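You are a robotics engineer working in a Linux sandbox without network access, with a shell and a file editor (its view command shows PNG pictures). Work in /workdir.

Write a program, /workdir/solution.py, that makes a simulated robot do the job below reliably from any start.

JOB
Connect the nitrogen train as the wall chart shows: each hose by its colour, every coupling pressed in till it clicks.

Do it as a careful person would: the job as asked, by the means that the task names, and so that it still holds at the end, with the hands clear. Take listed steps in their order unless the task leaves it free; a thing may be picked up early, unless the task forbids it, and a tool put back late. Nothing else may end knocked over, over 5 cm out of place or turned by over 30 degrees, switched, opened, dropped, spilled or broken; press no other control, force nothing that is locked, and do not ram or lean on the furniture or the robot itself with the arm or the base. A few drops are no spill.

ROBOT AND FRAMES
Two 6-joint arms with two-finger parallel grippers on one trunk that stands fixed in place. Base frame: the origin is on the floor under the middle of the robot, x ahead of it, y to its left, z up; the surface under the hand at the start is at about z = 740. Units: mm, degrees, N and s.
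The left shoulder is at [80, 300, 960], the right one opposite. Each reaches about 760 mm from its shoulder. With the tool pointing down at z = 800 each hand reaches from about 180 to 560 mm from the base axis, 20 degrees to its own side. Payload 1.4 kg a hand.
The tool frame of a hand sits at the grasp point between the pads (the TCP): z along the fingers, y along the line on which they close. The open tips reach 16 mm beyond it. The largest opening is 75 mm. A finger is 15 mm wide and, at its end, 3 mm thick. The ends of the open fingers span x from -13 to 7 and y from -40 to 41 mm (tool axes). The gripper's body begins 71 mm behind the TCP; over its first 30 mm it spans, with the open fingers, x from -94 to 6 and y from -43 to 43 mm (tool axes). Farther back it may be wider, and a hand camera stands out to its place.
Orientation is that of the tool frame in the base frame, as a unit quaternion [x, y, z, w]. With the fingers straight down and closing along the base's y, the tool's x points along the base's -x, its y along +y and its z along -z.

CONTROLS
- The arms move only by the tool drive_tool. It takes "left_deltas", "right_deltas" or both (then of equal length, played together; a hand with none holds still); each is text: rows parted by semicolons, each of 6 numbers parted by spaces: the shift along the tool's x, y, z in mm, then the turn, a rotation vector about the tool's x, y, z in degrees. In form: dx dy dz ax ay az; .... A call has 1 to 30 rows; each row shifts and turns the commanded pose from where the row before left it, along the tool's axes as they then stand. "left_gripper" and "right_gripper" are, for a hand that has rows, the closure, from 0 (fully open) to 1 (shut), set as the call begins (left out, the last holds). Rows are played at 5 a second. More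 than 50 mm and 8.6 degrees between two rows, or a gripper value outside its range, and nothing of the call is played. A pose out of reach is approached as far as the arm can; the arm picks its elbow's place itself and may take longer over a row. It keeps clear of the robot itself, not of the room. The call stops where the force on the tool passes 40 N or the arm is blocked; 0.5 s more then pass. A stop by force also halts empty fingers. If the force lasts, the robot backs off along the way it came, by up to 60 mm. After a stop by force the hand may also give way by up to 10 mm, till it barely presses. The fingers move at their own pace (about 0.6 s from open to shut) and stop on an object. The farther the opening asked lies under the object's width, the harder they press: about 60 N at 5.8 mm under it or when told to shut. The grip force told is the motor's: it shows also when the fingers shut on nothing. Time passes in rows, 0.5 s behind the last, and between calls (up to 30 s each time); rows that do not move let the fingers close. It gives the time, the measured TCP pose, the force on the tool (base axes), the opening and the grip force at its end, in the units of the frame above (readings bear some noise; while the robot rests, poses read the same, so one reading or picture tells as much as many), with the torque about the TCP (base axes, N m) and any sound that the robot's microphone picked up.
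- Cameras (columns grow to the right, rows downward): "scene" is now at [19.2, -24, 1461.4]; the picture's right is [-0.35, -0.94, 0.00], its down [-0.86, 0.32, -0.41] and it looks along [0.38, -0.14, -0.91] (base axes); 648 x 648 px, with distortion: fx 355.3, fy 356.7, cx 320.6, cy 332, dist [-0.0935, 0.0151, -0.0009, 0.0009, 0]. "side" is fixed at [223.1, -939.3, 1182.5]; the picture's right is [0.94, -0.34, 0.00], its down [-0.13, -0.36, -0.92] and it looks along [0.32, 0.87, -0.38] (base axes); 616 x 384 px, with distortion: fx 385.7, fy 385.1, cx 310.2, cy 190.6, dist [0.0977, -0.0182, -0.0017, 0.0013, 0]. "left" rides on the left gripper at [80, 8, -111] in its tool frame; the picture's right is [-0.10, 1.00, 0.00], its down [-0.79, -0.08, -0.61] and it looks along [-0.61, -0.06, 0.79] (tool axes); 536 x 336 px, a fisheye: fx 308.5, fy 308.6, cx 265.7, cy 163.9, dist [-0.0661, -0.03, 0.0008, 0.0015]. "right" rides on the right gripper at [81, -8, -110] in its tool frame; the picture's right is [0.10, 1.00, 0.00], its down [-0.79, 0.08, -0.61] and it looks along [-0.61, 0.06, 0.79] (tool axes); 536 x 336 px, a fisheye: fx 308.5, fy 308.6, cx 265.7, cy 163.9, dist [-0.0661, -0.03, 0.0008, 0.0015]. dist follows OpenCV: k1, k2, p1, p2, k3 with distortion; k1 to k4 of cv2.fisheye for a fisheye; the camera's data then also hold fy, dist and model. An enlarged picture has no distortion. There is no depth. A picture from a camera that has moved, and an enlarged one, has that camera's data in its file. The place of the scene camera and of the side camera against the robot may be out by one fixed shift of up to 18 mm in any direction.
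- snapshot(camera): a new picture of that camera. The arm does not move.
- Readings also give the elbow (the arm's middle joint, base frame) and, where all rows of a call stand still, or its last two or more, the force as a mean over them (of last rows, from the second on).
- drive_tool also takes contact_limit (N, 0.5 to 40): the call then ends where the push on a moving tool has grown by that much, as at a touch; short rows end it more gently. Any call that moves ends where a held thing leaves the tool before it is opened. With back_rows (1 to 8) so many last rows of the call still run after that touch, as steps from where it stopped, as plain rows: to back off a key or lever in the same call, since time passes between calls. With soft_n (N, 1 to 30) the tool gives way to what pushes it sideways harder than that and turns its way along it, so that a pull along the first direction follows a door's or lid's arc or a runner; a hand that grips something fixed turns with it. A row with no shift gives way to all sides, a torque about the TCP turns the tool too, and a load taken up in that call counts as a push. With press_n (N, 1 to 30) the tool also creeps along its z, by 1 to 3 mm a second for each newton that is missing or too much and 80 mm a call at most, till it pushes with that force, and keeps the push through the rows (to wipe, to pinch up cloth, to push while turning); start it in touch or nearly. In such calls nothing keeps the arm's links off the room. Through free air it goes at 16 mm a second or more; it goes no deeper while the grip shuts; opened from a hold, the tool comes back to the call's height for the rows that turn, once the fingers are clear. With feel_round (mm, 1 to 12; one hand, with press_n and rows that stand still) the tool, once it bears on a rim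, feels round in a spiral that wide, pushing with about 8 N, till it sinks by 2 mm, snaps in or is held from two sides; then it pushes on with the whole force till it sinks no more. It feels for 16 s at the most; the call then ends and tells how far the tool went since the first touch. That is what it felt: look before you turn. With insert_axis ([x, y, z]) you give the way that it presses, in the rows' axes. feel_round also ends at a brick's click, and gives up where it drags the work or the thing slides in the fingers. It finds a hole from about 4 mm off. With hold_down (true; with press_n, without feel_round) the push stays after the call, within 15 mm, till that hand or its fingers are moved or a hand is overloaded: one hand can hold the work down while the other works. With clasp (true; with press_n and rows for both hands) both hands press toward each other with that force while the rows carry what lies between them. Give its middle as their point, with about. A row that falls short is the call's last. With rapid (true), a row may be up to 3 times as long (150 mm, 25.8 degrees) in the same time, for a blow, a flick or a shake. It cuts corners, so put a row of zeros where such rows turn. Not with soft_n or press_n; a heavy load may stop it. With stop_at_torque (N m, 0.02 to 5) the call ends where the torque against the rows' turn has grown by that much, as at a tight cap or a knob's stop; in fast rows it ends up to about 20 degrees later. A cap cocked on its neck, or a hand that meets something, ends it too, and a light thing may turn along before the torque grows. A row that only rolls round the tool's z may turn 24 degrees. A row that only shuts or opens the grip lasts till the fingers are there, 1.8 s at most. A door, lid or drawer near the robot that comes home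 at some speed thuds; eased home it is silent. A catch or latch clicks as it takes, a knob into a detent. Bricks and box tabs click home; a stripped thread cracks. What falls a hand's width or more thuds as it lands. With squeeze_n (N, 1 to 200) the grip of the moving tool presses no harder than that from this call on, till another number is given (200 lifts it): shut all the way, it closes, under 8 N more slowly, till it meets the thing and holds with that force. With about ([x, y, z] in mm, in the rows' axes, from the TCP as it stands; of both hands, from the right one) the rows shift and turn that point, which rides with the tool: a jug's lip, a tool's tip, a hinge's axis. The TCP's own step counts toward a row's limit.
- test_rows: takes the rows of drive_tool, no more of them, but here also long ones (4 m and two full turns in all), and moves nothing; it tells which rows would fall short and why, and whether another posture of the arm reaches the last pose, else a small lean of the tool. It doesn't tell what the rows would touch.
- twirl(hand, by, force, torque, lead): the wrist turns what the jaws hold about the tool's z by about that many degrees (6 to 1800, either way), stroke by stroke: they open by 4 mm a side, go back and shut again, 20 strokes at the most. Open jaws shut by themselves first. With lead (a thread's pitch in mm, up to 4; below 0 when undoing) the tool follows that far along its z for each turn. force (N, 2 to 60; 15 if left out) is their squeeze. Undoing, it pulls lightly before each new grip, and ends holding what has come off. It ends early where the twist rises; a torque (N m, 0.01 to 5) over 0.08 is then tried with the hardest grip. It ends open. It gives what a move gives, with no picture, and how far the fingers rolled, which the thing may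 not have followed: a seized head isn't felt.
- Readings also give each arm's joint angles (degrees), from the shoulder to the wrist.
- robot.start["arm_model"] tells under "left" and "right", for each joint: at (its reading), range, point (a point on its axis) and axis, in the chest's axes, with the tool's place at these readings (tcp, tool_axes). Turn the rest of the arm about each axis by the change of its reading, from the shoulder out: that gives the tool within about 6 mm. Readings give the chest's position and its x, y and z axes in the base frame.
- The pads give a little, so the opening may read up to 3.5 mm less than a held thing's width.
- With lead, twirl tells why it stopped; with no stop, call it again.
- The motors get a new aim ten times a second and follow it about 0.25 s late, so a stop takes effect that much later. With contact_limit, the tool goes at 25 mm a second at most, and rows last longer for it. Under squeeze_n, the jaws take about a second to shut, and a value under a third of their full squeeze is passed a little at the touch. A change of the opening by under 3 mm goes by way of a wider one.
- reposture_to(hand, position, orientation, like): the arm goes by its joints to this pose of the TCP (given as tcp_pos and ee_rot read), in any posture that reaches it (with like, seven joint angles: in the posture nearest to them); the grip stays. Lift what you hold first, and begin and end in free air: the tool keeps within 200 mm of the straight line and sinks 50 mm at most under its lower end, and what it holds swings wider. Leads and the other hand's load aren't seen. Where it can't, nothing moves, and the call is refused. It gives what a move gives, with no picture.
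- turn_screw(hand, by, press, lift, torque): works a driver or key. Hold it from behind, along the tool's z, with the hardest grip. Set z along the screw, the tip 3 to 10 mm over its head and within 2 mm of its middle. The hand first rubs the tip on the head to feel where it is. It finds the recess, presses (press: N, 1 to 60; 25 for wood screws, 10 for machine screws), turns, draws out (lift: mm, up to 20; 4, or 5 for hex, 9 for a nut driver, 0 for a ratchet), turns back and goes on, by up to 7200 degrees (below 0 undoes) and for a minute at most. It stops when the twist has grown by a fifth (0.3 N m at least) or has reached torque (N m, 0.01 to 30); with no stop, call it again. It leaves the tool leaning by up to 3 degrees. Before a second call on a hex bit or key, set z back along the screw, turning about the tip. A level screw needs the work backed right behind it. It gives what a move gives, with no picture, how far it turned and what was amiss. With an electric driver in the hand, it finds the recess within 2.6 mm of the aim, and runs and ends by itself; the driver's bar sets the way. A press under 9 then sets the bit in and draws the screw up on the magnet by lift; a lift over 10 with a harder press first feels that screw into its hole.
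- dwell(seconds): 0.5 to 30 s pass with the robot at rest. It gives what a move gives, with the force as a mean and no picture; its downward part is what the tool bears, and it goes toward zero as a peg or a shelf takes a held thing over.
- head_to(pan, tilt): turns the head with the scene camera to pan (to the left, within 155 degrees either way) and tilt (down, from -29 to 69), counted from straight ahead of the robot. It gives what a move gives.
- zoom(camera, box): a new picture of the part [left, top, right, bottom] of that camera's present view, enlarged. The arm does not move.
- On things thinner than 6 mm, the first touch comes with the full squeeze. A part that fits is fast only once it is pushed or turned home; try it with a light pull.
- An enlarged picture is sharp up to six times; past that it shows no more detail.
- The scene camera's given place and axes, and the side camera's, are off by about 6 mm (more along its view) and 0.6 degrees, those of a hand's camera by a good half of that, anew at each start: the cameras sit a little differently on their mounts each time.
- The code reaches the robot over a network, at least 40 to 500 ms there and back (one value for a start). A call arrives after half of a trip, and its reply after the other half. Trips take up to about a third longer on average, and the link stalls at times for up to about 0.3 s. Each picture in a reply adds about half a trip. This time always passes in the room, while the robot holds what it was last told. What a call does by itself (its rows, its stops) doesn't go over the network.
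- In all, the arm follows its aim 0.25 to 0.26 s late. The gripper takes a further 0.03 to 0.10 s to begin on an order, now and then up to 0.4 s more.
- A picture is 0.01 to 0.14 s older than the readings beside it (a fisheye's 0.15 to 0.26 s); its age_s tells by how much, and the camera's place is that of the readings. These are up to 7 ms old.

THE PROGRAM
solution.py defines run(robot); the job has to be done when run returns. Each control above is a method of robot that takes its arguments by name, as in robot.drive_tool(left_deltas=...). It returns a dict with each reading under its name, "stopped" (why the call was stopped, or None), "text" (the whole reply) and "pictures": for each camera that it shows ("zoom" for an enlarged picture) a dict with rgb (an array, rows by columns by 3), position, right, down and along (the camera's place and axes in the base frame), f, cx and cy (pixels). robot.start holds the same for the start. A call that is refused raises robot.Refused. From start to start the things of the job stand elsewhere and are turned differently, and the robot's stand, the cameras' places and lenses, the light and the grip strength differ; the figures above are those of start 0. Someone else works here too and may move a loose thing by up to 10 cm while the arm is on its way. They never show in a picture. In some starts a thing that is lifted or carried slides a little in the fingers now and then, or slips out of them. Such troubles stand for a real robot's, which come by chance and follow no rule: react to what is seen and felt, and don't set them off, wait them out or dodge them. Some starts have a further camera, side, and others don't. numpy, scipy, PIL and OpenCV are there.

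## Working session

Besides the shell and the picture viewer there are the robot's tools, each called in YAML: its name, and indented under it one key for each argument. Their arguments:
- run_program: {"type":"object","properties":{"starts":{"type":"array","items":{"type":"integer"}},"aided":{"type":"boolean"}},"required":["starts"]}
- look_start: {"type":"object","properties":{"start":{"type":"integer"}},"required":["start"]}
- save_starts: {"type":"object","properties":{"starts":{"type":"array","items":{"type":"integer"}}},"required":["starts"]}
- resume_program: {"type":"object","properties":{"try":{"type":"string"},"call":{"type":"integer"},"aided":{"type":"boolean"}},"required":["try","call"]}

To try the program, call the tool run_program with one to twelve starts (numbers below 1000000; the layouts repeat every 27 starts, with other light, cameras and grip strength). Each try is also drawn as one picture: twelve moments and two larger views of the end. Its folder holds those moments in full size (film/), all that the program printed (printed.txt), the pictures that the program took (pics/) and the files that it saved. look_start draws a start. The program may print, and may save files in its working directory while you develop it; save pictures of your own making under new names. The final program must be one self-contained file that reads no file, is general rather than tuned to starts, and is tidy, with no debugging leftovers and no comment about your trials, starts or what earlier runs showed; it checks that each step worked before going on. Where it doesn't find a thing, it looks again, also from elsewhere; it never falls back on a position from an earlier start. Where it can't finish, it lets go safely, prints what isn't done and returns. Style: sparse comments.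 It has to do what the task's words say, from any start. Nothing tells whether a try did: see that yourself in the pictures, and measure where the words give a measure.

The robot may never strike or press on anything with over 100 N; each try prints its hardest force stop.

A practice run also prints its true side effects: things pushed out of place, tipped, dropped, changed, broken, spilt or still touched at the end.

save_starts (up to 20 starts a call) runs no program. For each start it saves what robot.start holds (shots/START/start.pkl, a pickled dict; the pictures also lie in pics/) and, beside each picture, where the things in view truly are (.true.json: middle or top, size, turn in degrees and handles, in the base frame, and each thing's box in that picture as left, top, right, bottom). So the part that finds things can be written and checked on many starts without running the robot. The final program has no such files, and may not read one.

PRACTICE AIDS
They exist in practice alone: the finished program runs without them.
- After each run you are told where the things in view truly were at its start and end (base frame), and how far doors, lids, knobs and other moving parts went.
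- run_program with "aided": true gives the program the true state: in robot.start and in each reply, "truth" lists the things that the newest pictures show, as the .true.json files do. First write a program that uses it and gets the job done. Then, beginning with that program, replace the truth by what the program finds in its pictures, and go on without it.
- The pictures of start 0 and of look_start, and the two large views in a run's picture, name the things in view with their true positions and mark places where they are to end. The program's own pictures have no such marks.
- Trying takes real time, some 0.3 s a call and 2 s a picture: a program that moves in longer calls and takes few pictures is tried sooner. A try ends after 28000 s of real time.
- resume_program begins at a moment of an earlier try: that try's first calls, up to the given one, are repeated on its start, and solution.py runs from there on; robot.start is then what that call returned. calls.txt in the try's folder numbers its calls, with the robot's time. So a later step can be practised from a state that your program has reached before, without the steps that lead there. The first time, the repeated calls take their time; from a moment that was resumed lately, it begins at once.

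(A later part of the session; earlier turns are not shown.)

```bash
cd /workdir && cat src/h_job.py
```

```text
MOST_STEPS = 80
MISHAPS = (Trouble, ValueError, IndexError, cv2.error)  # An odd picture can also upset the numerics.


class Job:
    def __init__(self, robot):
        self.link = Link(robot)
        self.hands = [Hand(self.link, side) for side in ("left", "right")]
        self.row, self.whole, self.wanted = None, None, {}
        self.clicked, self.pressed, self.setbacks, self.balked = set(), Counter(), Counter(), Counter()
        self.tried, self.doubted = [], []

    def park(self, hand):
        if np.abs(hand.aim - hand.rest).max() > 3:
            self.travel(hand, hand.rest)
        hand.anchor()

    def travel(self, hand, goal, **options):
        """Takes an empty hand through free air, by way of a drawn-in posture where the direct way is tight."""
        def room(q):
            points = apply(hand.tool(q), outline(40))
            return min(np.min(self.row.ahead(points[points[:, 2] < 960]), initial=99), points[:, 2].min() - PORT_Z)

        start = hand.joints()
        hand.local = np.zeros(6)
        waypoints = [goal]
        if self.row is not None:
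            least = min(room(start), room(goal), 30) - 2
            drawn_in = [np.r_[q[0], hand.rest[1:]] for q in (start, goal)]
            ways = [[goal], [drawn_in[1], goal], [drawn_in[0], goal], [*drawn_in, goal]]
            rooms = [min(room(q) for a, b in zip([start, *way], way) for q in np.linspace(a, b, 12)) for way in ways]
            waypoints = ways[int(np.argmax(np.minimum(rooms, least)))]
        path = [q for a, b in zip([start, *waypoints], waypoints) for q in hand.between(a, b, 38, 6.5)]
        hand.follow(path, 48, **options)

    def scene(self, points, half):
        """Enlarged scene pictures round the points, each about half millimetres to either side."""
        views = []
        for point in points:
            pixels = half * self.whole.f[0] / apply(inv(self.whole.T), point)[2]
            views.append(self.link.zoom("scene", self.whole, self.whole.project(point), pixels))
            views[-1].T[2, 3] += self.row.eye_lift if self.row else 0
        return views

    def read_room(self):
        """Finds the ports and reads the chart, with the head turned elsewhere if need be."""
        for pan, tilt in ((-8, 58), (-8, 52), (-20, 60), (4, 60), (-14, 55), (-2, 55), (-8, 63)):
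            self.link("head_to", pan=pan, tilt=tilt)
            self.whole, self.row = self.link.snapshot("scene"), None
            try:
                faces = self.scene([np.array([480.0, y, PORT_Z]) for y in (330, -60, -450)], 230)
                self.row = Row(faces)
                for view in faces:
                    view.T[2, 3] += self.row.eye_lift
                wall = self.scene([apply(self.row.T, [WALL, self.row.y.mean(), 1030])], 380)
                self.wanted = read_chart(wall, faces, self.row)
                return
            except MISHAPS as trouble:
                print(f"{trouble}; looking again")
        raise Trouble("the ports and the chart could not be read")

    def calibrate(self, hand):
        outer = self.row.ports[0 if hand.sign > 0 else -1, 1]
        hand.row, shots = self.row, []
        for extra in (0, 1, 2):
            for share, ahead, z, yaw, tilt in ((0.95, 185, 870, 10, 0), (0.85, 125, 860, 0, 30), (0.65, 95, 825, 30, 44),
                                               (0.1, 95, 830, 0, 46), (0.25, 130, 850, -35, 35), (0.4, 180, 860, -10, 3),
                                               (0.7, 175, 840, -15, 0), (0.6, 90, 825, -30, 44)):
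                place = [self.row.T[0, 3] - ahead - 8 * extra, share * outer + hand.sign * 22 * extra, z + 10 * extra]
                q = hand.solve(pose(attitude(hand.sign * yaw, tilt), place))
                if q is not None:
                    self.travel(hand, q, **{f"{hand.side}_gripper": 0})
                    shots.append((hand.joints(), hand.snapshot()))
            if hand.calibrate(shots):
                return self.park(hand)
        raise Trouble(f"the {hand.side} hand's camera could not be calibrated")

    def close_looks(self):
        """The bench as the hands' cameras show it from above."""
        benches = []
        for hand in self.hands:
            for share in (0.25, 0.75):
                y = self.row.y.mean() + hand.sign * share * np.ptp(self.row.y) / 2
                if (q := hand.solve(pose(attitude(0, 0), apply(self.row.T, [-190, y, 985])))) is not None:
                    self.travel(hand, q, **{f"{hand.side}_gripper": 0})
                    benches.append(Bench([hand.snapshot()], self.row))
            self.park(hand)
        return benches

    def survey(self):
        """Looks at the bench and the ports with both hands out of the way, and from close by for a missing hose."""
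        for hand in self.hands:
            self.park(hand)
        span = np.linspace(self.row.y[0] - 40, self.row.y[-1] + 40, 3)
        bench = Bench(self.scene([apply(self.row.T, [-120, y, AXIS_Z]) for y in span], 215), self.row)
        hoses, taken, close_looks = {}, set(), cache(self.close_looks)
        for colour, ports in self.wanted.items():
            seated = [end for port in ports
                      if (end := bench.in_port(port, colour)).score > (0.5 if port in self.clicked else 0.7)]
            taken.update(end.port for end in seated)
            if hose := Tracer(bench, colour).hose(seated) or max(
                    filter(None, (Tracer(other, colour).hose(seated) for other in close_looks())),
                    key=lambda hose: hose.score, default=None):
                hoses[colour] = hose
        for hose, (T, seen) in product(hoses.values(), self.doubted):
            for end in hose.loose:
                if not end.checked and end.colour == seen.colour and np.abs(gap(T, end.T)).max() < 5:
                    end.checked = True
                    hose.correct(end, seen.T if seen.score > 0.8 else end.T)
        self.clicked &= taken
        return Planner(bench, hoses, self.wanted, self.hands, self.tried, self.balked)

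    def confirm(self, grasp):
        """Checks with the hand's camera that a coupling lies as surveyed. If not, the next survey takes up the finding."""
        end = grasp.coupling
        if end.port is None and end.score and not end.checked:
            seen = end.seen_in(grasp.hand.zoom(end.place, 70), self.whole.T[:3, 3])
            if seen.score < 0.5 or np.any(np.abs(gap(np.eye(4), inv(end.T) @ seen.T)[[0, 1, 2, 5]]) > [7, 4, 5, 10]):
                self.doubted.append((end.T, seen))
                return False
        self.doubted.clear()
        return True

    def pick(self, grasp):
        """Takes hold of a coupling or its hose. Returns False if the bench needs another look first."""
        hand, T = grasp.hand, grasp.tool()
        opening = grasp.opening if grasp.sweep is None else 1.5
        back = max(0, 55 - self.row.ahead(T[:3, 3])) * self.row.inward
        if (above := hand.solve(nudged(T, np.r_[55 * UP - back, 0, 0, 0]), margin=0)) is None:
            raise Trouble(f"the {hand.side} arm can't reach the {grasp.coupling.colour} coupling")
        self.park(next(other for other in self.hands if other is not hand))
        self.travel(hand, above, **{f"{hand.side}_gripper": 1 - grasp.opening / 75})
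        hand.locate()
        if not self.confirm(grasp):
            return False
        if grasp.sweep is not None:
            hand.move(grasp.tool(grasp.sweep, 52), step=15, **{f"{hand.side}_gripper": 1 - opening / 75})
            hand.move(grasp.tool(grasp.sweep, 17), raised(T, 17), step=7)
            hand.grip(grasp.opening)
        hand.move(raised(T, 14), step=15)
        if hand.settle(raised(T, 13), [2.5, 2, 3], APEX)[2] > 12:
            raise Trouble(f"the {hand.side} hand met something on its way down")
        hand.move(raised(T, 0.7), step=3)
        if np.any(np.abs(hand.settle(T, [2.5, 2.5, 1.2], APEX, tries=5)) > ([9, 6, 9] if grasp.on_hose() else [6, 6, 3.5])):
            raise Trouble(f"the fingers did not get down beside the {grasp.coupling.colour} coupling")
        width = hand.grip(0, squeeze_n=20 if grasp.on_hose() else 200)
        if not (2 < width < 11 if grasp.on_hose() else 11 < width < 18.5):
            raise Trouble(f"the fingers missed the {grasp.coupling.colour} coupling")
        return True

    def carry(self, grasp, poses):
        held = inv(grasp.held())
        grasp.hand.haul([T @ held for T in poses], min(6 + 3 * self.setbacks[grasp.coupling.colour], 12))

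    def plug(self, grasp, port, route, last):
        held = grasp.held()
        if last:
            # The hose of a second end comes down from its port and lifts the coupling's rear.
            held = held @ pose(rot([0, 3, 0]), [0, 0, 1.0])
        self.carry(grasp, route)
        if not Insertion(grasp.hand, held, port).seek():
            self.balked[grasp.coupling.colour] += 1
            grasp.hand.move(*(T @ inv(grasp.held()) for T in route[::-1]), raised(grasp.tool(), 3), step=17)
            raise Trouble(f"the {grasp.coupling.colour} coupling did not click")
        self.clicked.add(port)
        self.balked[grasp.coupling.colour] = 0

    def press_in(self, grasp):
        """Presses home a coupling that sticks in its port."""
        port = grasp.coupling.port
        insertion = Insertion(grasp.hand, grasp.held(), port)
        insertion.offset = insertion.off_axis()
        self.link.sounds.clear()
        insertion.press_home(3, PUSHES[:1] if port in self.clicked else PUSHES)
        if self.link.heard("snap", "click"):
            self.clicked.add(port)

    def release(self, hand, opening):
        with suppress(Trouble):
            hand.aim_here()
        with suppress(Trouble):
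            hand.grip(opening)
        with suppress(Trouble):
            T = hand.tool()
            hand.move(nudged(T, np.r_[max(0, PORT_Z + 65 - T[2, 3]) * UP - 12 * self.row.inward, 0, 0, 0]), step=15)

    def presses(self, end):
        """How often a coupling in a port is to be pressed. All get a last press, since a tug can draw one back."""
        if end.port not in self.clicked:
            return 4
        return 0 if self.undone() else 3 if self.row.depth(end.T) < 9.3 else 1

    def step(self, planner):
        """Presses couplings home or makes one move. Returns False if there is nothing to do."""
        seated = sorted((end for hose in planner.hoses.values() for end in hose.ends if end.port is not None),
                        key=lambda end: end.port)
        if grasps := [grasp for end in seated
                      if self.pressed[end.port] < self.presses(end) and (grasp := planner.for_pressing(end))]:
            for grasp in grasps:
                self.pressed[grasp.coupling.port] += 1
                self.perform(grasp, self.press_in)
            return True
        if not (move := planner.next_move(self.setbacks, 150) or planner.next_move(self.setbacks, 400)):
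            return False
        grasp, goal = move
        if np.ndim(goal):
            return self.perform(grasp, self.lay, planner.route_to_spot(grasp, goal))
        last = len(planner.hoses[grasp.coupling.colour].loose) == 1
        return self.perform(grasp, self.plug, goal, planner.route_to_port(grasp, goal), last)

    def lay(self, grasp, route):
        self.carry(grasp, route)
        self.setbacks[grasp.coupling.colour] += 0.5
        self.balked[grasp.coupling.colour] = 0

    def perform(self, grasp, action, *arguments):
        try:
            if not self.pick(grasp):
                return True
            action(grasp, *arguments)
        except Trouble as trouble:
            print(f"{trouble}; trying again")
            self.setbacks[grasp.coupling.colour] += 1
            self.tried.append(grasp)
        self.release(grasp.hand, grasp.opening)
        return True

    def work(self):
        for hand in self.hands:
            self.park(hand)
        self.read_room()
        for hand in self.hands:
            self.calibrate(hand)
        idle = 0
        for _ in range(MOST_STEPS):
            try:
                planner = self.survey()
                idle = 0 if self.step(planner) else idle + 1
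                if idle > 2 or idle and not self.undone():
                    return
            except MISHAPS as trouble:
                print(f"{trouble}; drawing back")
                self.draw_back()
        self.survey()

    def draw_back(self):
        """Opens the hands and parks them."""
        for hand in self.hands:
            if self.row is not None and hand.tool()[2, 3] < PORT_Z + 50:
                self.release(hand, 30)
            with suppress(Trouble):
                self.park(hand)

    def undone(self):
        return [colour for colour, ports in self.wanted.items() if not self.clicked.issuperset(ports)]


def run(robot):
    job = Job(robot)
    try:
        job.work()
    except MISHAPS as trouble:
        print(trouble)
    job.draw_back()
    if not job.wanted:
        print("Not done: no hose is connected.")
    elif job.undone():
        print("Not done: these hoses are not fully connected:", ", ".join(job.undone()))
    else:
        print("Done: every coupling has clicked into the port that the chart names.")
```

```bash
cd /workdir && cat src/e_hand.py src/f_grasp.py
```

```text
def fingertip(views, guess, side):
    """The pixel of a dark finger's tip, from the views that show it against a light ground, or None."""
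    u, v = corner = np.round(guess).astype(int) - 38
    crops = np.array([view.rgb[v:v + 80, u:u + 77].max(2) for view in views], np.float32)
    ground, finger = np.percentile(crops[:, 20:48, 16:-16], 40, (1, 2)), np.percentile(crops[:, -8:], 8, (1, 2))
    weights = np.maximum(ground / finger - 1.3, 0)
    if np.count_nonzero(weights) < 2:
        return None
    area = cv2.resize(np.average(crops, 0, np.minimum(weights, 0.5)), None, fx=4, fy=4, interpolation=cv2.INTER_CUBIC)
    row, column = np.mgrid[-16:40, -36:37]
    wedge = np.float32((row < 0) | (side * column < -10 - 0.1 * row) | (side * column > 4 + 0.75 * row))
    match = cv2.matchTemplate(area, cv2.GaussianBlur(wedge, (0, 0), 2), cv2.TM_CCOEFF_NORMED)
    i, j = np.unravel_index(match.argmax(), match.shape)
    return corner + (np.array([j + 36, i + 18]) - 1.5) / 4 if match[i, j] > 0.8 else None


class Hand(Arm):
    """An arm that calibrates itself on the port rings and the fingertips that its camera sees."""

    def __init__(self, link, side):
        super().__init__(link, side)
        self.row, self.sightings, self.tips, self.finds = None, [], None, []

    def camera(self):
        return self.tool() @ self.mount()

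    def snapshot(self):
        view = self.link.snapshot(self.side)
        view.T = self.camera()
        return view

    def zoom(self, point, half):
        """An enlarged picture round a point."""
        view = self.link.zoom(self.side, self.whole, self.whole.project(point, self.camera()), half)
        view.T = self.camera()
        return view

    def rings(self, view, band, least):
        y = apply(inv(self.row.T), view.T[:3, 3])[1]
        return ring_peaks([view], self.row.face(y + 300, PORT_Z + band, 600, 2 * band), least)[0]

    def match(self, spots, reach):
        """Pairs ring sightings with ports, allowing for a common shift along the row."""
        shifts = (spots[:, None] - self.row.ports) @ self.row.left
        best = (0.0, [], [])
        for i, j in np.argwhere(np.abs(shifts) < reach):
            room = 4 + 0.002 * reach * np.abs((spots - spots[i]) @ self.row.left)
            which, ports = np.nonzero(np.abs(shifts - shifts[i, j]) < room[:, None])
            best = max(best, (len(which) - 0.9 * abs(shifts[i, j]) / reach, which, ports), key=lambda b: b[0])
        return best[1:]

    def refit(self):
        q, ports, pixels = (np.concatenate(part) for part in zip(*self.sightings))

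        def misfit(errors):
            mount = self.mount(errors)
            T = self.modelled(q, errors) @ mount
            rings = self.whole.pixels(np.einsum("nij,ni->nj", T[:, :3, :3], ports - T[:, :3, 3])) - pixels
            tips = self.whole.project(self.tips[0], mount) - self.tips[1]
            rings = rings / (1 + (rings ** 2).sum(1, keepdims=True) / 2) ** 0.25
            return np.r_[rings.ravel(), 5 * tips.ravel(), errors / SPREAD]

        fit = least_squares(misfit, self.errors, x_scale=SPREAD)
        self.errors = fit.x
        return np.median(np.abs(fit.fun[:2 * len(q)]))

    def note(self, q, view, spots, reach):
        which, ports = self.match(spots, reach)
        if len(which):
            self.sightings.append((np.tile(q, (len(which), 1)), self.row.ports[ports], view.project(spots[which])))
        return len(which)

    def calibrate(self, shots):
        """Fits the arm's errors to snapshots, given as (joint readings, view), taken with open fingers."""
        y = self.reading("gripper_width") / 2 + 1.6
        tips = np.array([[7, y, 16], [7, -y, 16]])
        views = [view for _, view in shots]
        pixels = [fingertip(views, self.whole.project(tip, self.given_mount), np.sign(tip[1])) for tip in tips]
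        if pixels[0] is None or pixels[1] is None:
            return False
        self.tips, self.errors = (tips, np.array(pixels)), np.zeros(len(SPREAD))
        for band, reach, least, fewest in ((80, 60, 0.72, 3), (35, 20, 0.8, 1)):
            self.sightings = []
            for q, view in shots:
                view.T = self.modelled(q, self.errors) @ self.mount()
                spots = self.rings(view, band, least)
                if len(spots) >= fewest:
                    self.note(q, view, spots, reach)
            if len(self.sightings) < 3:
                return False
            misfit = self.refit()
        return misfit < 1.0 and len(self.sightings) >= 4

    def locate(self):
        """Corrects the tool's pose here by the rings in view."""
        self.local = np.zeros(6)
        view = self.snapshot()
        spots = self.rings(view, 25, 0.82)
        if self.note(self.joints(), view, spots[np.abs(spots[:, 2] - PORT_Z) < 7], 7):
            self.refit()
            _, ports, pixels = self.sightings[-1]
            T, mount = self.tool(), self.mount()
            self.local = least_squares(
                lambda d: np.r_[(view.project(ports, nudged(T, d) @ mount) - pixels).ravel() / 0.5,
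                                d / [1, 1, 1, 0.2, 0.2, 0.2]], self.local, loss="soft_l1").x
            view.T = self.camera()
        return view


TILT, APEX, CARRY_Z = 44.0, np.array([7.0, 0, 16]), PORT_Z + 27
SLEEVE, NUT = -3.0, 12.0
PLATFORM_X, PLATFORM_Z = 178.0, 850.0
FINGER = np.array([[x, 0.0, z] for z in range(16, -72, -8) for x in np.linspace(7, -13 - 0.93 * (16 - z), 2 + (16 - z) // 8)])
BODY = np.array([[x, y, z] for y in (-45, 0, 45) for x, z in
                 ((7, -71), (-45, -71), (-94, -71), (-94, -101), (-125, -150), (-125, -210))]
                + [[x, y, z] for x in (62, 98) for y in (-28, 0, 28) for z in (-96, -126)], float)


def outline(opening):
    """Points on the hand's surface, in the tool's frame."""
    thickness = 3 + 0.3 * (16 - FINGER[:, 2:])
    return np.vstack([BODY] + [FINGER + [0, side, 0] * (opening / 2 + share * thickness)
                               for side in (1, -1) for share in (0, 1)])


def holding(tilt, turn=0.0):
    """The tool's pose in the level frame of the place that it grasps."""
    R = attitude(turn, tilt)
    lead = 8 * max(0, 1 - (tilt / TILT) ** 2)
    return pose(R, [0, 0, -5.0] - rot([0, 0, turn]) @ [lead, 0, 0] - R @ APEX)


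def stiffness(free):
    """A measure of how hard a hose resists a push, so far from the coupling that holds it."""
    return 0.2 + (45 / np.maximum(free, 15)) ** 3


def stretch(hand, y):
    """The cost of working at y with a hand, which grows across the robot's middle."""
    return -0.02 * hand.sign * y + 0.3 * max(0, -hand.sign * y - 60)


@dataclass
class Grasp:
    """Shut fingers come down at the offset sweep and push hanging hoses aside; they leave by the offset retreat."""

    hand: Hand
    coupling: Coupling
    station: float
    frame: np.ndarray
    tilt: float = TILT
    turn: float = 0.0
    opening: float = 30.0
    cost: float = 0.0
    sweep: complex = None
    retreat: complex = 0j

    def tool(self, offset=0j, height=0.0):
        return self.frame @ shift(offset.real, offset.imag, height) @ holding(self.tilt, self.turn)

    def held(self):
        """The coupling's pose in the tool's frame, once the pads have squared it up."""
        return inv(self.frame @ holding(self.tilt, 180 * round(self.turn / 180))) @ self.coupling.T

    def on_hose(self):
        return self.station < -COLLAR


class Layout:
    """What one look at the bench tells about the room for the hands."""

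    def __init__(self, bench, hoses, wanted):
        self.bench, self.row, self.hoses, self.wanted, self.dearest = bench, bench.row, hoses, wanted, np.inf
        for upper, lower in permutations(hoses.values(), 2):
            if upper.loose:
                upper.rest_on(lower)
        self.taken = [end.port for hose in hoses.values() for end in hose.ends if end.port is not None]

    def clearance(self, T, opening):
        """The hand's least distance from the boxes, their columns and the couplings in their ports."""
        points = apply(inv(self.row.T) @ T, outline(opening))
        gaps = [np.min(-points[points[:, 2] < 950, 0], initial=99)]
        low = points[points[:, 2] < PORT_Z + 12]
        for y in self.row.y[self.taken]:
            gaps.append(np.min(np.maximum(-low[:, 0] - 38, np.abs(low[:, 1] - y) - 9), initial=99))
        return min(gaps)

    def reaches(self, hand, T, opening):
        if self.clearance(T, opening) < 4 or (q := hand.solve(T, margin=3)) is None:
            return False
        x, _, z = apply(hand.chain(q), BODY).T
        return np.all((x > PLATFORM_X) | (z > PLATFORM_Z)) and hand.solve(raised(T, 55), margin=3) is not None

    def serves(self, hand, port):
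        return all(hand.solve(self.row.before(port, ahead, up) @ shift(SLEEVE) @ holding(TILT), margin=5) is not None
                   for ahead, up in ((-15, 0), (40, 30)))

    def apart_from(self, end, station):
        """Each hose with a mask of its points, but for the stretch from this end to well past a station."""
        return [(hose, hose.from_end(end) > max(140, 75 - station) if end in hose.ends else np.ones(len(hose.line), bool))
                for hose in self.hoses.values()]

    def obstacles(self, end, station=0):
        """A picture of what lies on the bench besides this end."""
        image = np.zeros(self.bench.hoses.shape, np.float32)
        for hose, mask in self.apart_from(end, station):
            uv = np.int32(8 * self.bench.pixels(flat(hose.points)))
            for i in np.flatnonzero(mask[1:] & mask[:-1] & (hose.points[1:, 2] < 755)):
                cv2.line(image, uv[i], uv[i + 1], 1, 5, shift=3)
            for other in hose.loose:
                if other is not end:
                    corners = apply(other.T, [[-HEX, -8, 0], [COLLAR, -8, 0], [COLLAR, 8, 0], [-HEX, 8, 0]])
                    cv2.fillConvexPoly(image, np.int32(8 * self.bench.pixels(flat(corners))), 2, shift=3)
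        return image

    def clutter(self, image, frames, tilt, opening):
        """The area of other things where the fingers come down and close, for each (x, y, heading)."""
        length, width = 7 if tilt > 35 else 11, opening / 2 + 4.5
        return self.bench.sample(image, frames, patch((-length, length), (-width, width))).mean(1) * 4 * length * width

    def ways_in(self, end, frame, station, opening):
        """Ways past the hoses that hang over a grasp: cost, sweep and retreat."""
        parts = [(hose.points[mask], hose.free[mask]) for hose, mask in self.apart_from(end, station)]
        points, free = (np.concatenate(part) for part in zip(*parts))
        hanging = points[:, 2] >= frame[2, 3] + 7.5
        points, free = flat(apply(inv(frame), points[hanging])), free[hanging]

        def retreat(start):
            nose = TIP + 8 - station if station > -60 else 30
            over = (points - start)[(np.abs((points - start).imag) < 14) & (np.abs((points - start).real - nose / 2) < nose / 2)]
            return start.imag * 1j + min(start.real, 0) - np.max(nose - over.real, initial=0)

        length, width = 16, opening / 2 + 11
        if not np.any((np.abs(points.real) < length) & (np.abs(points.imag) < width)):
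            return [(0.1 * abs(retreat(0j)), None, retreat(0j))]
        ways = []
        for way in np.exp(1j * np.radians(np.arange(0, 360, 30))):
            lead = next((s for s in range(0, 50, 8) if np.abs(points - 5 - s * way).min() > 16), None)
            if lead is not None:
                turned, depth = points / way, length * abs(way.real) + width * abs(way.imag)
                pushed = ((np.abs(turned.imag) < length * abs(way.imag) + width * abs(way.real))
                          & (turned.real < lead) & (turned.real > -depth))
                push = np.max((turned.real[pushed] + depth) * stiffness(free[pushed]), initial=0)
                ways.append((4 + push + 0.1 * (lead + abs(retreat(lead * way))), lead * way, retreat(lead * way)))
        return sorted(ways, key=lambda option: option[0])[:4]

    def grasps(self, end, hands, stations, tilts, turns, tried):
        """The grasps that look possible, the best first."""
        hose, found = self.hoses[end.colour], []
        for station in stations:
            frame, image = hose.frame(end, station), self.obstacles(end, station)
            if end.score == 0 and hose.showing_at(flat(frame[:3, 3])) < 0.5:
                continue
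            ways = {opening: self.ways_in(end, frame, station, opening) for opening in (15, 22, 25, 32, 36)}
            for tilt, turn in product(tilts, turns):
                openings = (22, 15) if station < -COLLAR else (32, 25) if turn % 180 == 0 else (36,)
                place = [*frame[:2, 3], np.angle(flat(frame[:3, 0]), deg=True) + turn]
                area, opening = min((self.clutter(image, place, tilt, opening)[0] + 6 * i, opening)
                                    for i, opening in enumerate(openings))
                cost = area + 0.3 * abs(wrap(2 * turn)) + 0.4 * abs(station - SLEEVE) + 0.1 * abs(tilt - TILT)
                found += [Grasp(hand, end, station, frame, tilt, turn, opening,
                                cost + extra + stretch(hand, frame[1, 3]), sweep, retreat)
                          for hand in hands for extra, sweep, retreat in ways[opening]
                          if sweep is None or station > -30 or hose.height(end, station) < 753]
        for grasp in found:
            for earlier in tried:
                if np.linalg.norm(earlier.frame[:3, 3] - grasp.frame[:3, 3]) < 35:
                    apart = np.linalg.norm(gap(earlier.tool(), grasp.tool()) / [8, 8, 8, 14, 14, 14])
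                    grasp.cost += (30 if earlier.hand is grasp.hand else 15) * np.exp(-apart ** 2 / 2)
        for grasp in sorted(found, key=lambda g: g.cost):
            stops = [(grasp.tool(offset, height), opening) for offset, height, opening in
                     ((0j, 0, grasp.opening), (grasp.sweep, 17, 0), (grasp.retreat or None, 4, 15)) if offset is not None]
            if grasp.cost < self.dearest and all(self.reaches(grasp.hand, *stop) for stop in stops):
                yield grasp
```

```bash
cd /workdir && cat src/g_plan.py src/g_plug.py; cat dev/t41.py; ls runs | tail -30
```

```text
class Planner(Layout):
    """Chooses the next move so that the hoses stay untangled and their loose ends within reach."""

    def __init__(self, bench, hoses, wanted, hands, tried, balked):
        super().__init__(bench, hoses, wanted)
        self.hands, self.tried, self.balked = hands, tried, balked
        self.open = [colour for colour, hose in hoses.items() if hose.loose]
        self.over = {(a, b): [i for i, _ in hoses[a].crossings(hoses[b])] for a, b in permutations(hoses, 2)}

    def pairs(self, colour):
        """The loose ends of a hose, each with its port."""
        return list(zip(self.hoses[colour].loose, (port for port in self.wanted[colour] if port not in self.taken)))

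    def way(self, end, port):
        return np.array([flat(end.place), self.bench.apparent(self.row.before(port, 30)[:3, 3])])

    def crosses(self, end, way, hose):
        """How often an end that takes a way passes over a hose, or in front of its tips."""
        line = hose.line
        if end in hose.ends:
            line = line[hose.from_end(end) > 120]
        tips = [flat(other.place) + flat(self.row.inward) * np.array([30, 200]) for other in hose.loose if other is not end]
        return sum(len(meetings(way, part)) for part in [line, *tips])

    def hooked(self, end, port):
        """Whether this end will be carried over a hose that it runs under."""
        return any(self.over[colour, end.colour] and self.crosses(end, self.way(end, port), hose)
                   for colour, hose in self.hoses.items() if colour != end.colour)

    def room(self, end, port):
        """How far a port lies to this end's own side of its partner; with too little room the hose gets twisted."""
        hose = self.hoses[end.colour]
        return hose.side(end) * (self.row.y[port] - self.row.along(hose.partner(end).place))

    def dragged(self, end, port):
        """About where the partner of this end will lie once this one is plugged in."""
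        room = self.room(end, port)
        aside = -self.hoses[end.colour].side(end) * np.clip(room + 20, 80, 150)
        return flat(self.row.before(port, 60 if room > 150 else 40, aside=aside)[:3, 3])

    def arch(self, colour):
        """The line of a hose once it is plugged in."""
        if colour in self.hoses and not self.hoses[colour].loose:
            return flat(self.hoses[colour].points)
        a, b = self.row.y[list(self.wanted[colour])]
        angles = np.linspace(0, np.pi, 80)
        across, out = np.sign(np.cos(angles)) * np.abs(np.cos(angles)) ** 0.83, np.abs(np.sin(angles)) ** 0.83
        x, y = -37 - max(40, 219 - 0.51 * abs(a - b)) * out, (a + b + (a - b) * across) / 2
        return flat(apply(self.row.T, lifted(np.r_[a * 1j - 10, x + 1j * y, b * 1j - 10], 0)))

    def overhang(self, colour, places):
        """How much a hose, once plugged in, will hinder grasps at these places."""
        arch = self.arch(colour)
        free = np.minimum(np.abs(arch - arch[0]), np.abs(arch - arch[-1])) - 27
        return (np.maximum(32 - np.abs(places[:, None] - arch), 0) * stiffness(free + 15)).max(1)

    def crowding(self, end, port, earlier):
        """The cost of dragging the partner of this end in among the legs and arches of earlier hoses."""
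        ports = np.array([self.wanted[colour] for colour in earlier], int).reshape(-1, 2)
        legs = self.hoses[end.colour].side(end) * (self.row.y[port] - self.row.y[ports]) - 115
        return 20 * np.sum(np.abs(legs) < 45) + 45 * (np.sum(legs.prod(1) < 0) > 1)

    def hindrance(self, colour, earlier):
        """The cost of plugging a hose after the earlier ones and before the rest."""
        pairs, cost, hooks = self.pairs(colour), 0, Counter()
        for other in earlier:
            first, last = self.wanted[other]
            within = inside(self.arch(other), [flat(end.place) for end, _ in pairs], self.row.inward) > -10
            leaving = [port for (_, port), inner in zip(pairs, within) if inner and not first < port < last]
            hooks.update(leaving)
            cost += (15 if within.all() and len(leaving) == 1 else 60) * bool(leaving)
        starts = []
        for end, port in pairs:
            places = np.array([flat(end.place), self.dragged(end, port)])[:len(pairs)]
            starts.append((40 * hooks[port] + self.crowding(end, port, earlier)) * (len(pairs) - 1)
                          + min(30, max(0, 40 - self.room(end, port)))
                          + sum(np.minimum(self.overhang(other, places), 60).sum() for other in earlier))
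        for other in set(self.open) - earlier - {colour}:
            if self.over[other, colour]:
                cost += 15 + 80 * any(self.crosses(end, self.way(end, port), self.hoses[other]) for end, port in pairs)
        return cost + min(starts)

    def ranking(self):
        """For each open hose, the cost of the best order that begins with it."""
        @cache
        def rest(done):
            return {colour: self.hindrance(colour, done) + min(rest(done | {colour}).values(), default=0)
                    for colour in self.open if colour not in done}

        return rest(frozenset(self.hoses) - set(self.open))

    def for_plugging(self, end, port):
        hands = [hand for hand in self.hands if self.serves(hand, port)]
        stations = (SLEEVE, -6.0, 1.0) if end.score else ()
        return next(((grasp, port) for grasp in self.grasps(end, hands, stations, (TILT,), (0, 18, -18), self.tried)), None)

    def for_pressing(self, end):
        hands = [hand for hand in self.hands if self.serves(hand, end.port)]
        hands.sort(key=lambda hand: -hand.sign * end.place[1])
        return Grasp(hands[0], end, SLEEVE, end.T @ shift(SLEEVE)) if hands else None

    def for_shifting(self, end, port, beside=None, loop=None):
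        """A grasp, and a place from where the end is easier to plug in, or one inside the loop of another hose."""
        stations = ((SLEEVE, NUT) if end.score else ()) + (-26, -45)
        spots = self.spots(end, port, beside, loop)
        halfway = [nudged(end.T, gap(end.T, T) / 2) for T in spots[:8] if T[0, 3] - end.place[0] > 50]
        for goals in filter(None, (spots, halfway)):
            for grasp in islice(self.grasps(end, self.hands, stations, (TILT, 30, 15, 0), (0, 20, -20, 180), self.tried), 40):
                for T in goals:
                    if self.reaches(grasp.hand, T @ inv(grasp.held()), grasp.opening):
                        return grasp, T
        return None

    def hemmed_in(self, end):
        """Whether an end lies at the boxes, or under or close beside a hose."""
        others = np.concatenate([hose.points[mask] for hose, mask in self.apart_from(end, 0)])
        own = apply(end.T, [[station, 0, 0] for station in (-COLLAR, 6, TIP)])
        return self.row.ahead(end.place) < 55 or np.abs(flat(others)[:, None] - flat(own)).min() < 28

    def for_drawing(self, end):
        """A grasp far back on the hose, and a goal that draws the end out of a tight place along its hose."""
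        hose = self.hoses[end.colour]
        anchor = apply(hose.partner(end).T, [-COLLAR, 0, 0])
        for grasp in islice(self.grasps(end, self.hands, (-70, -100, -135, -170), (TILT, 30, 15, 0), (0, 180), self.tried), 12):
            frame = grasp.frame @ shift(-55)
            T = frame @ inv(grasp.frame) @ end.T
            if (np.linalg.norm(frame[:3, 3] - anchor) < HOSE_LENGTH + grasp.station - 25 and T[0, 3] > PLATFORM_X + 75
                    and self.reaches(grasp.hand, T @ inv(grasp.held()), grasp.opening)):
                return grasp, T
        return None

    def spots(self, end, port, beside, loop):
        """Places to lay an end at, the best first. They keep to its own side of its partner and of the port beside."""
        hose = self.hoses[end.colour]
        partner = hose.partner(end).place
        turns = (0, 20, -20) if loop is None else (0, 20, -20, 40, -40)
        frames = np.array([[*apply(self.row.T, [-ahead, self.row.along(end.place) + y, 0])[:2], self.row.yaw + turn]
                           for ahead in range(55, 200, 12) for y in range(-168, 170, 12) for turn in turns])
        places, image = flat(frames), self.obstacles(end)
        way, y = np.abs(places - flat(end.place)), self.row.along(lifted(places, 0))
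        cost = (self.clutter(image, frames - [3, 0, 0], TILT, 44) + 0.3 * np.abs(frames[:, 2] - self.row.yaw) + 0.25 * way
                + 0.5 * self.bench.sample(image, frames, patch((-40, TIP), (-8, 8), 2)).mean(1) * 1100
                + 0.08 * np.abs(places - flat(self.row.ports[port])) + 50 * (way < 25)
                + np.maximum(0, np.abs(places - flat(partner)) - 230)
                + 1.5 * np.maximum(0, 40 - hose.side(end) * (y - self.row.along(partner))))
        if beside is not None:
            cost += 3 * np.maximum(0, 55 - hose.side(end) * (y - self.row.y[beside]))
        if loop is None:
            cost += 2 * np.maximum(0, 370 - frames[:, 0])
            cost += sum(self.overhang(colour, places) * (0.3 if colour in self.open else 1)
                        for colour in self.hoses if colour != end.colour)
        else:
            along = np.exp(1j * np.radians(frames[:, 2]))
            depth = np.min([inside(loop.line, places + s * along, self.row.inward) for s in (-35, 0, TIP)], 0)
            cost += 8 * np.maximum(0, 14 - depth) + 1000 * (depth < 0)
        order = np.argsort(cost)[:200]
        for i in order:
            way = np.array([flat(end.place), places[i]])
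            cost[i] += 60 * sum(self.crosses(end, way, other) for other in self.hoses.values()
                                if other is not loop and not (other is hose and hose.upper_end() is end))
        hands = [hand for hand in self.hands if self.serves(hand, port)]
        spots = (level([*frames[i, :2], AXIS_Z], frames[i, 2]) for i in order[np.argsort(cost[order])] if cost[i] < 1000)
        return list(islice((T for T in spots if loop or any(self.reaches(hand, T @ shift(SLEEVE) @ holding(TILT), 32)
                                                            for hand in hands)), 25))

    def links(self):
        """The ends that are to be laid into another hose's loop, to free two hoses that are hooked into each other."""
        for a, b in permutations(self.hoses, 2):
            upper, lower = self.hoses[a], self.hoses[b]
            over, under = self.over[a, b], [i for _, i in lower.crossings(upper)]
            if len(over) == len(under) == 1 and len(upper.loose) == len(lower.loose) == 2:
                for end, port in self.pairs(a):
                    lengths = upper.from_end(end)
                    way = np.array([flat(end.place), lower.line[len(lower.line) // 4:-len(lower.line) // 4].mean()])
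                    if lengths[over[0]] < lengths[under[0]] and not self.crosses(end, way, upper):
                        yield lengths[over[0]], end, port, lower

    def threading(self, grasp, port):
        """Poses that lead a coupling nose first past its port, so that its hose runs through without hooking."""
        end = grasp.coupling
        if not (self.hooked(end, port) or grasp.sweep is not None):
            return []
        hose = self.hoses[end.colour]
        y, goal = self.row.along(end.place), self.row.y[port]
        slack = 285 - self.room(end, port) if len(hose.loose) == 1 else 15
        sign = np.sign(goal - y)
        if abs(goal - y) < 45:
            return []
        for beyond, turn in ((60, 62), (40, 62), (40, 50), (20, 50), (0, 40), (0, 25)):
            far = goal + sign * np.clip(slack, 0, beyond)
            poses = [level(apply(self.row.T, [-ahead, aside, CARRY_Z]), self.row.yaw + sign * turn)
                     for ahead, aside in ((np.clip(self.row.ahead(end.place), 75, 100), y + 25 * sign), (75, far))]
            if all(self.clearance(T @ inv(grasp.held()), 15) > 4 and grasp.hand.solve(T @ inv(grasp.held()), margin=4) is not None
                   for T in poses):
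                return poses
        return []

    def lift(self, grasp, z):
        """The poses by which a coupling comes out from under hanging hoses and up to a height."""
        poses = [grasp.tool(grasp.retreat, 4) @ grasp.held()]
        back = max(0, 65 - self.row.ahead(poses[0][:3, 3])) if z > PORT_Z else 0
        return poses + [nudged(poses[0], np.r_[(z - poses[0][2, 3]) * UP - back * self.row.inward, 0, 0, 0])]

    def route_to_port(self, grasp, port):
        return [*self.lift(grasp, CARRY_Z), *self.threading(grasp, port),
                self.row.before(port, 30, CARRY_Z - PORT_Z), self.row.before(port, 26, -6)]

    def route_to_spot(self, grasp, spot):
        way = np.linspace(flat(grasp.frame[:3, 3]), flat((spot @ inv(grasp.coupling.T) @ grasp.frame)[:3, 3]), 12)[:, None]
        hanging = np.concatenate([hose.points[mask & (hose.points[:, 2] >= 755)]
                                  for hose, mask in self.apart_from(grasp.coupling, grasp.station)])
        z = CARRY_Z if np.any(np.abs(way - flat(hanging)) < 35) else AXIS_Z + 24
        return [*self.lift(grasp, z), raised(spot, z - AXIS_Z), raised(spot, 2)]

    def options(self, colour):
        """The cost of each way to go on with a hose, and the function that works it out."""
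        hose, pairs = self.hoses[colour], self.pairs(colour)
        upper = hose.upper_end()
        for (end, port), other in zip(pairs, pairs[::-1]):
            cost, room = 0, self.room(end, port)
            if len(pairs) == 2:
                place = np.array([self.dragged(end, port)])
                cost = (80 * (upper not in (None, end)) + 70 * self.hooked(end, port) + 0.3 * np.clip(55 - room, 0, 200)
                        + 0.04 * abs(self.row.along(end.place) - self.row.y[port])
                        + sum(min(self.overhang(done, place)[0], 40) for done in self.hoses if done not in self.open))
            # An end that rests on a hose is gripped askew, so it is better laid flat first.
            askew = 30 * self.balked[colour] + 50 * (end.place[2] > AXIS_Z + 15)
            yield cost + askew + 120 * (room < 25), partial(self.for_plugging, end, port)
            if cramped := room < 25 and upper is None:
                yield cost + 25, partial(self.for_shifting, *other, beside=port)
            yield cost + 35 + 130 * cramped, partial(self.for_shifting, end, port)
            if self.hemmed_in(end):
                yield cost + 70, partial(self.for_drawing, end)

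    def best_move(self, colour):
        best, least = None, np.inf
        for cost, plan in sorted(self.options(colour), key=lambda option: option[0]):
            if cost - 5 < least and (move := plan()) and cost + move[0].cost < least:
                best, least = move, cost + move[0].cost
        return least, best

    def next_move(self, setbacks, dearest):
        """A grasp up to a cost and its goal, which is a port or a place on the bench; or None."""
        self.dearest = dearest
        for _, end, port, loop in sorted(self.links(), key=lambda link: link[0]):
            if setbacks[end.colour] < 1.5 and (move := self.for_shifting(end, port, loop=loop)):
                return move
        ranks = {colour: rank + 25 * setbacks[colour] + 100 * len(self.hoses[colour].loose)
                 for colour, rank in self.ranking().items()}
        best, least = None, np.inf
        for colour in sorted(ranks, key=ranks.get):
            if ranks[colour] < least:
                cost, move = self.best_move(colour)
                if (total := ranks[colour] + 0.6 * max(0, cost - 50)) < least:
                    best, least = move, total
        return best


PUSHES = ((21, 0), (24, 5), (26, -4), (29, 2))
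ASKEW = 11.5  # A first touch this deep means that the coupling has shifted in the fingers.


class Insertion:
    """A held coupling at its port. Offsets from the port's axis are aside + i up, as the hand reckons them."""

    def __init__(self, hand, held, port):
        self.hand, self.held, self.port, self.row = hand, held, port, hand.row
        self.tip, self.offset = apply(held, [TIP, 0, 0]), 0j

    def at(self, deep, rock=0, aside=0):
        T = self.row.before(self.port, -deep, self.offset.imag, self.offset.real + self.hand.sign * aside)
        return T @ shift(TIP - 6) @ pose(rot([0, -rock, 0]), [0, 0, 0]) @ shift(6 - TIP) @ inv(self.held)

    def depth(self):
        return self.row.depth(self.hand.tool() @ self.held)

    def off_axis(self):
        d = apply(self.hand.tool(), self.tip) - self.row.ports[self.port]
        return complex(d @ self.row.left, d[2])

    def push(self, *stages):
        """Pushes through stages (pose, force), which a stop may cut short, and returns the depth."""
        with suppress(Trouble):
            self.hand.press(*((T, force * self.row.inward) for T, force in stages))
        if self.hand.reading("gripper_width") < 11:
            raise Trouble("the coupling slipped out of the fingers")
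        return self.depth()

    def press_home(self, touch, pushes=PUSHES):
        """Presses harder and harder, rocking a little, till the latch clicks."""
        for force, rock in pushes:
            # The push is eased off within the call, as a call that ends in it counts as blocked.
            home = self.at(touch + 9 + 0.25 * force, rock)
            depth = self.push((self.at(touch + 7, rock), 8), (home, force), (home, force + 0.1), (self.at(touch + 9, rock), 0))
            if self.hand.link.heard("snap", "click") or depth < touch + 4:
                break

    def probe(self):
        """Tries the hole with a light push and, if the stem goes in, presses on. Returns offset and depth of the touch."""
        hand = self.hand
        hand.move(self.at(-15, aside=7), step=6)
        hand.creep(self.at(-9, aside=3), 0.9)
        hand.creep(self.at(-4), 0.6)
        load = hand.load
        hand.move(self.at(3), step=2.5)
        hand.load = load
        touch = self.push((self.at(max(self.depth(), 1) + 2), 3))
        tried = self.off_axis()
        if self.push((self.at(touch + 6), 12), (self.at(touch + 6), 12.1), (self.at(touch + 5), 7)) - touch > 2.3:
            self.press_home(touch)
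        else:
            self.push((self.at(touch), 0))
        return tried, touch

    def seek(self):
        """Tries where the hole is likeliest, given this hand's earlier finds and the misses so far."""
        hand = self.hand
        self.offset, drift = sum(hand.finds) / (len(hand.finds) + 0.7), 0j
        places = self.offset + flat(patch((-10, 10), (-10, 10), 0.5)).reshape(41, 41)
        odds = (1 + ((places - self.offset).real / 4.5) ** 2 + ((places - self.offset).imag / 5.5) ** 2) ** -3
        hand.settle(nudged(self.at(-26), np.r_[-7 * UP, 0, 0, 0]), [5, 2.5, 3], self.tip, tries=4)
        hand.locate()
        hand.link.sounds.clear()
        for _ in range(12):
            tried, touch = self.probe()
            if hand.link.heard("snap", "click"):
                hand.finds.append(tried)
                return True
            hand.move(self.at(-6), step=5)
            if touch > ASKEW:
                break
            odds *= 1 - 0.85 / (1 + (np.abs(places - tried) / 2.3) ** 6)
            drift += 0.4 * (tried - self.offset - drift)
            self.offset = places.flat[cv2.GaussianBlur(odds, (0, 0), 2.5).argmax()] - drift
        return False
import glob, sys, os, pickle
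os.chdir('/tmp')
for f in sorted(glob.glob('/workdir/src/*.py'))+['/workdir/dev/io.py']: exec(open(f).read())
R=[];Q=[]
for d in glob.glob('/workdir/shots/*'):
    s=int(os.path.basename(d)); st=pickle.load(open(d+'/start.pkl','rb'))
    for side in ('left','right'):
        a=Arm(type('L',(),dict(now=st)),side); Q.append(np.r_[a.aim,st[side+'_tcp_pos'][0],abs(st[side+'_tcp_pos'][1]),st[side+'_tcp_pos'][2],st[side+'_gripper_width']])
        P=np.array([apply(a.chain(q),outline(75)) for q in np.linspace(a.aim,a.rest,20)])
        low=np.where(P[...,2]<960,P[...,0],0).max(1)
        R.append((round(low.max()),round(low[0]),round(P[...,2].min()),s,side))
print(np.min(Q,0),np.max(Q,0),len(Q)); print(sorted(R)[::-1][:8]); print(sorted(q[3].round(1) for q in Q)[-12:])
print([(s,side) for (_,_,_,s,side),q in zip(R,Q) if q[3]>87.6])
040_start401
040_start402
040_start412
040_start431
041_start401
041_start412
041_start439
041_start442
041_start445
041_start447
041_start449
041_start452
041_start455
041_start458
041_start460
041_start466
042_start439
043_start1000
043_start1001
043_start1002
043_start1003
043_start1004
043_start1005
043_start1006
043_start1007
043_start1008
043_start1009
043_start1010
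043_start1011
045_start1005
```

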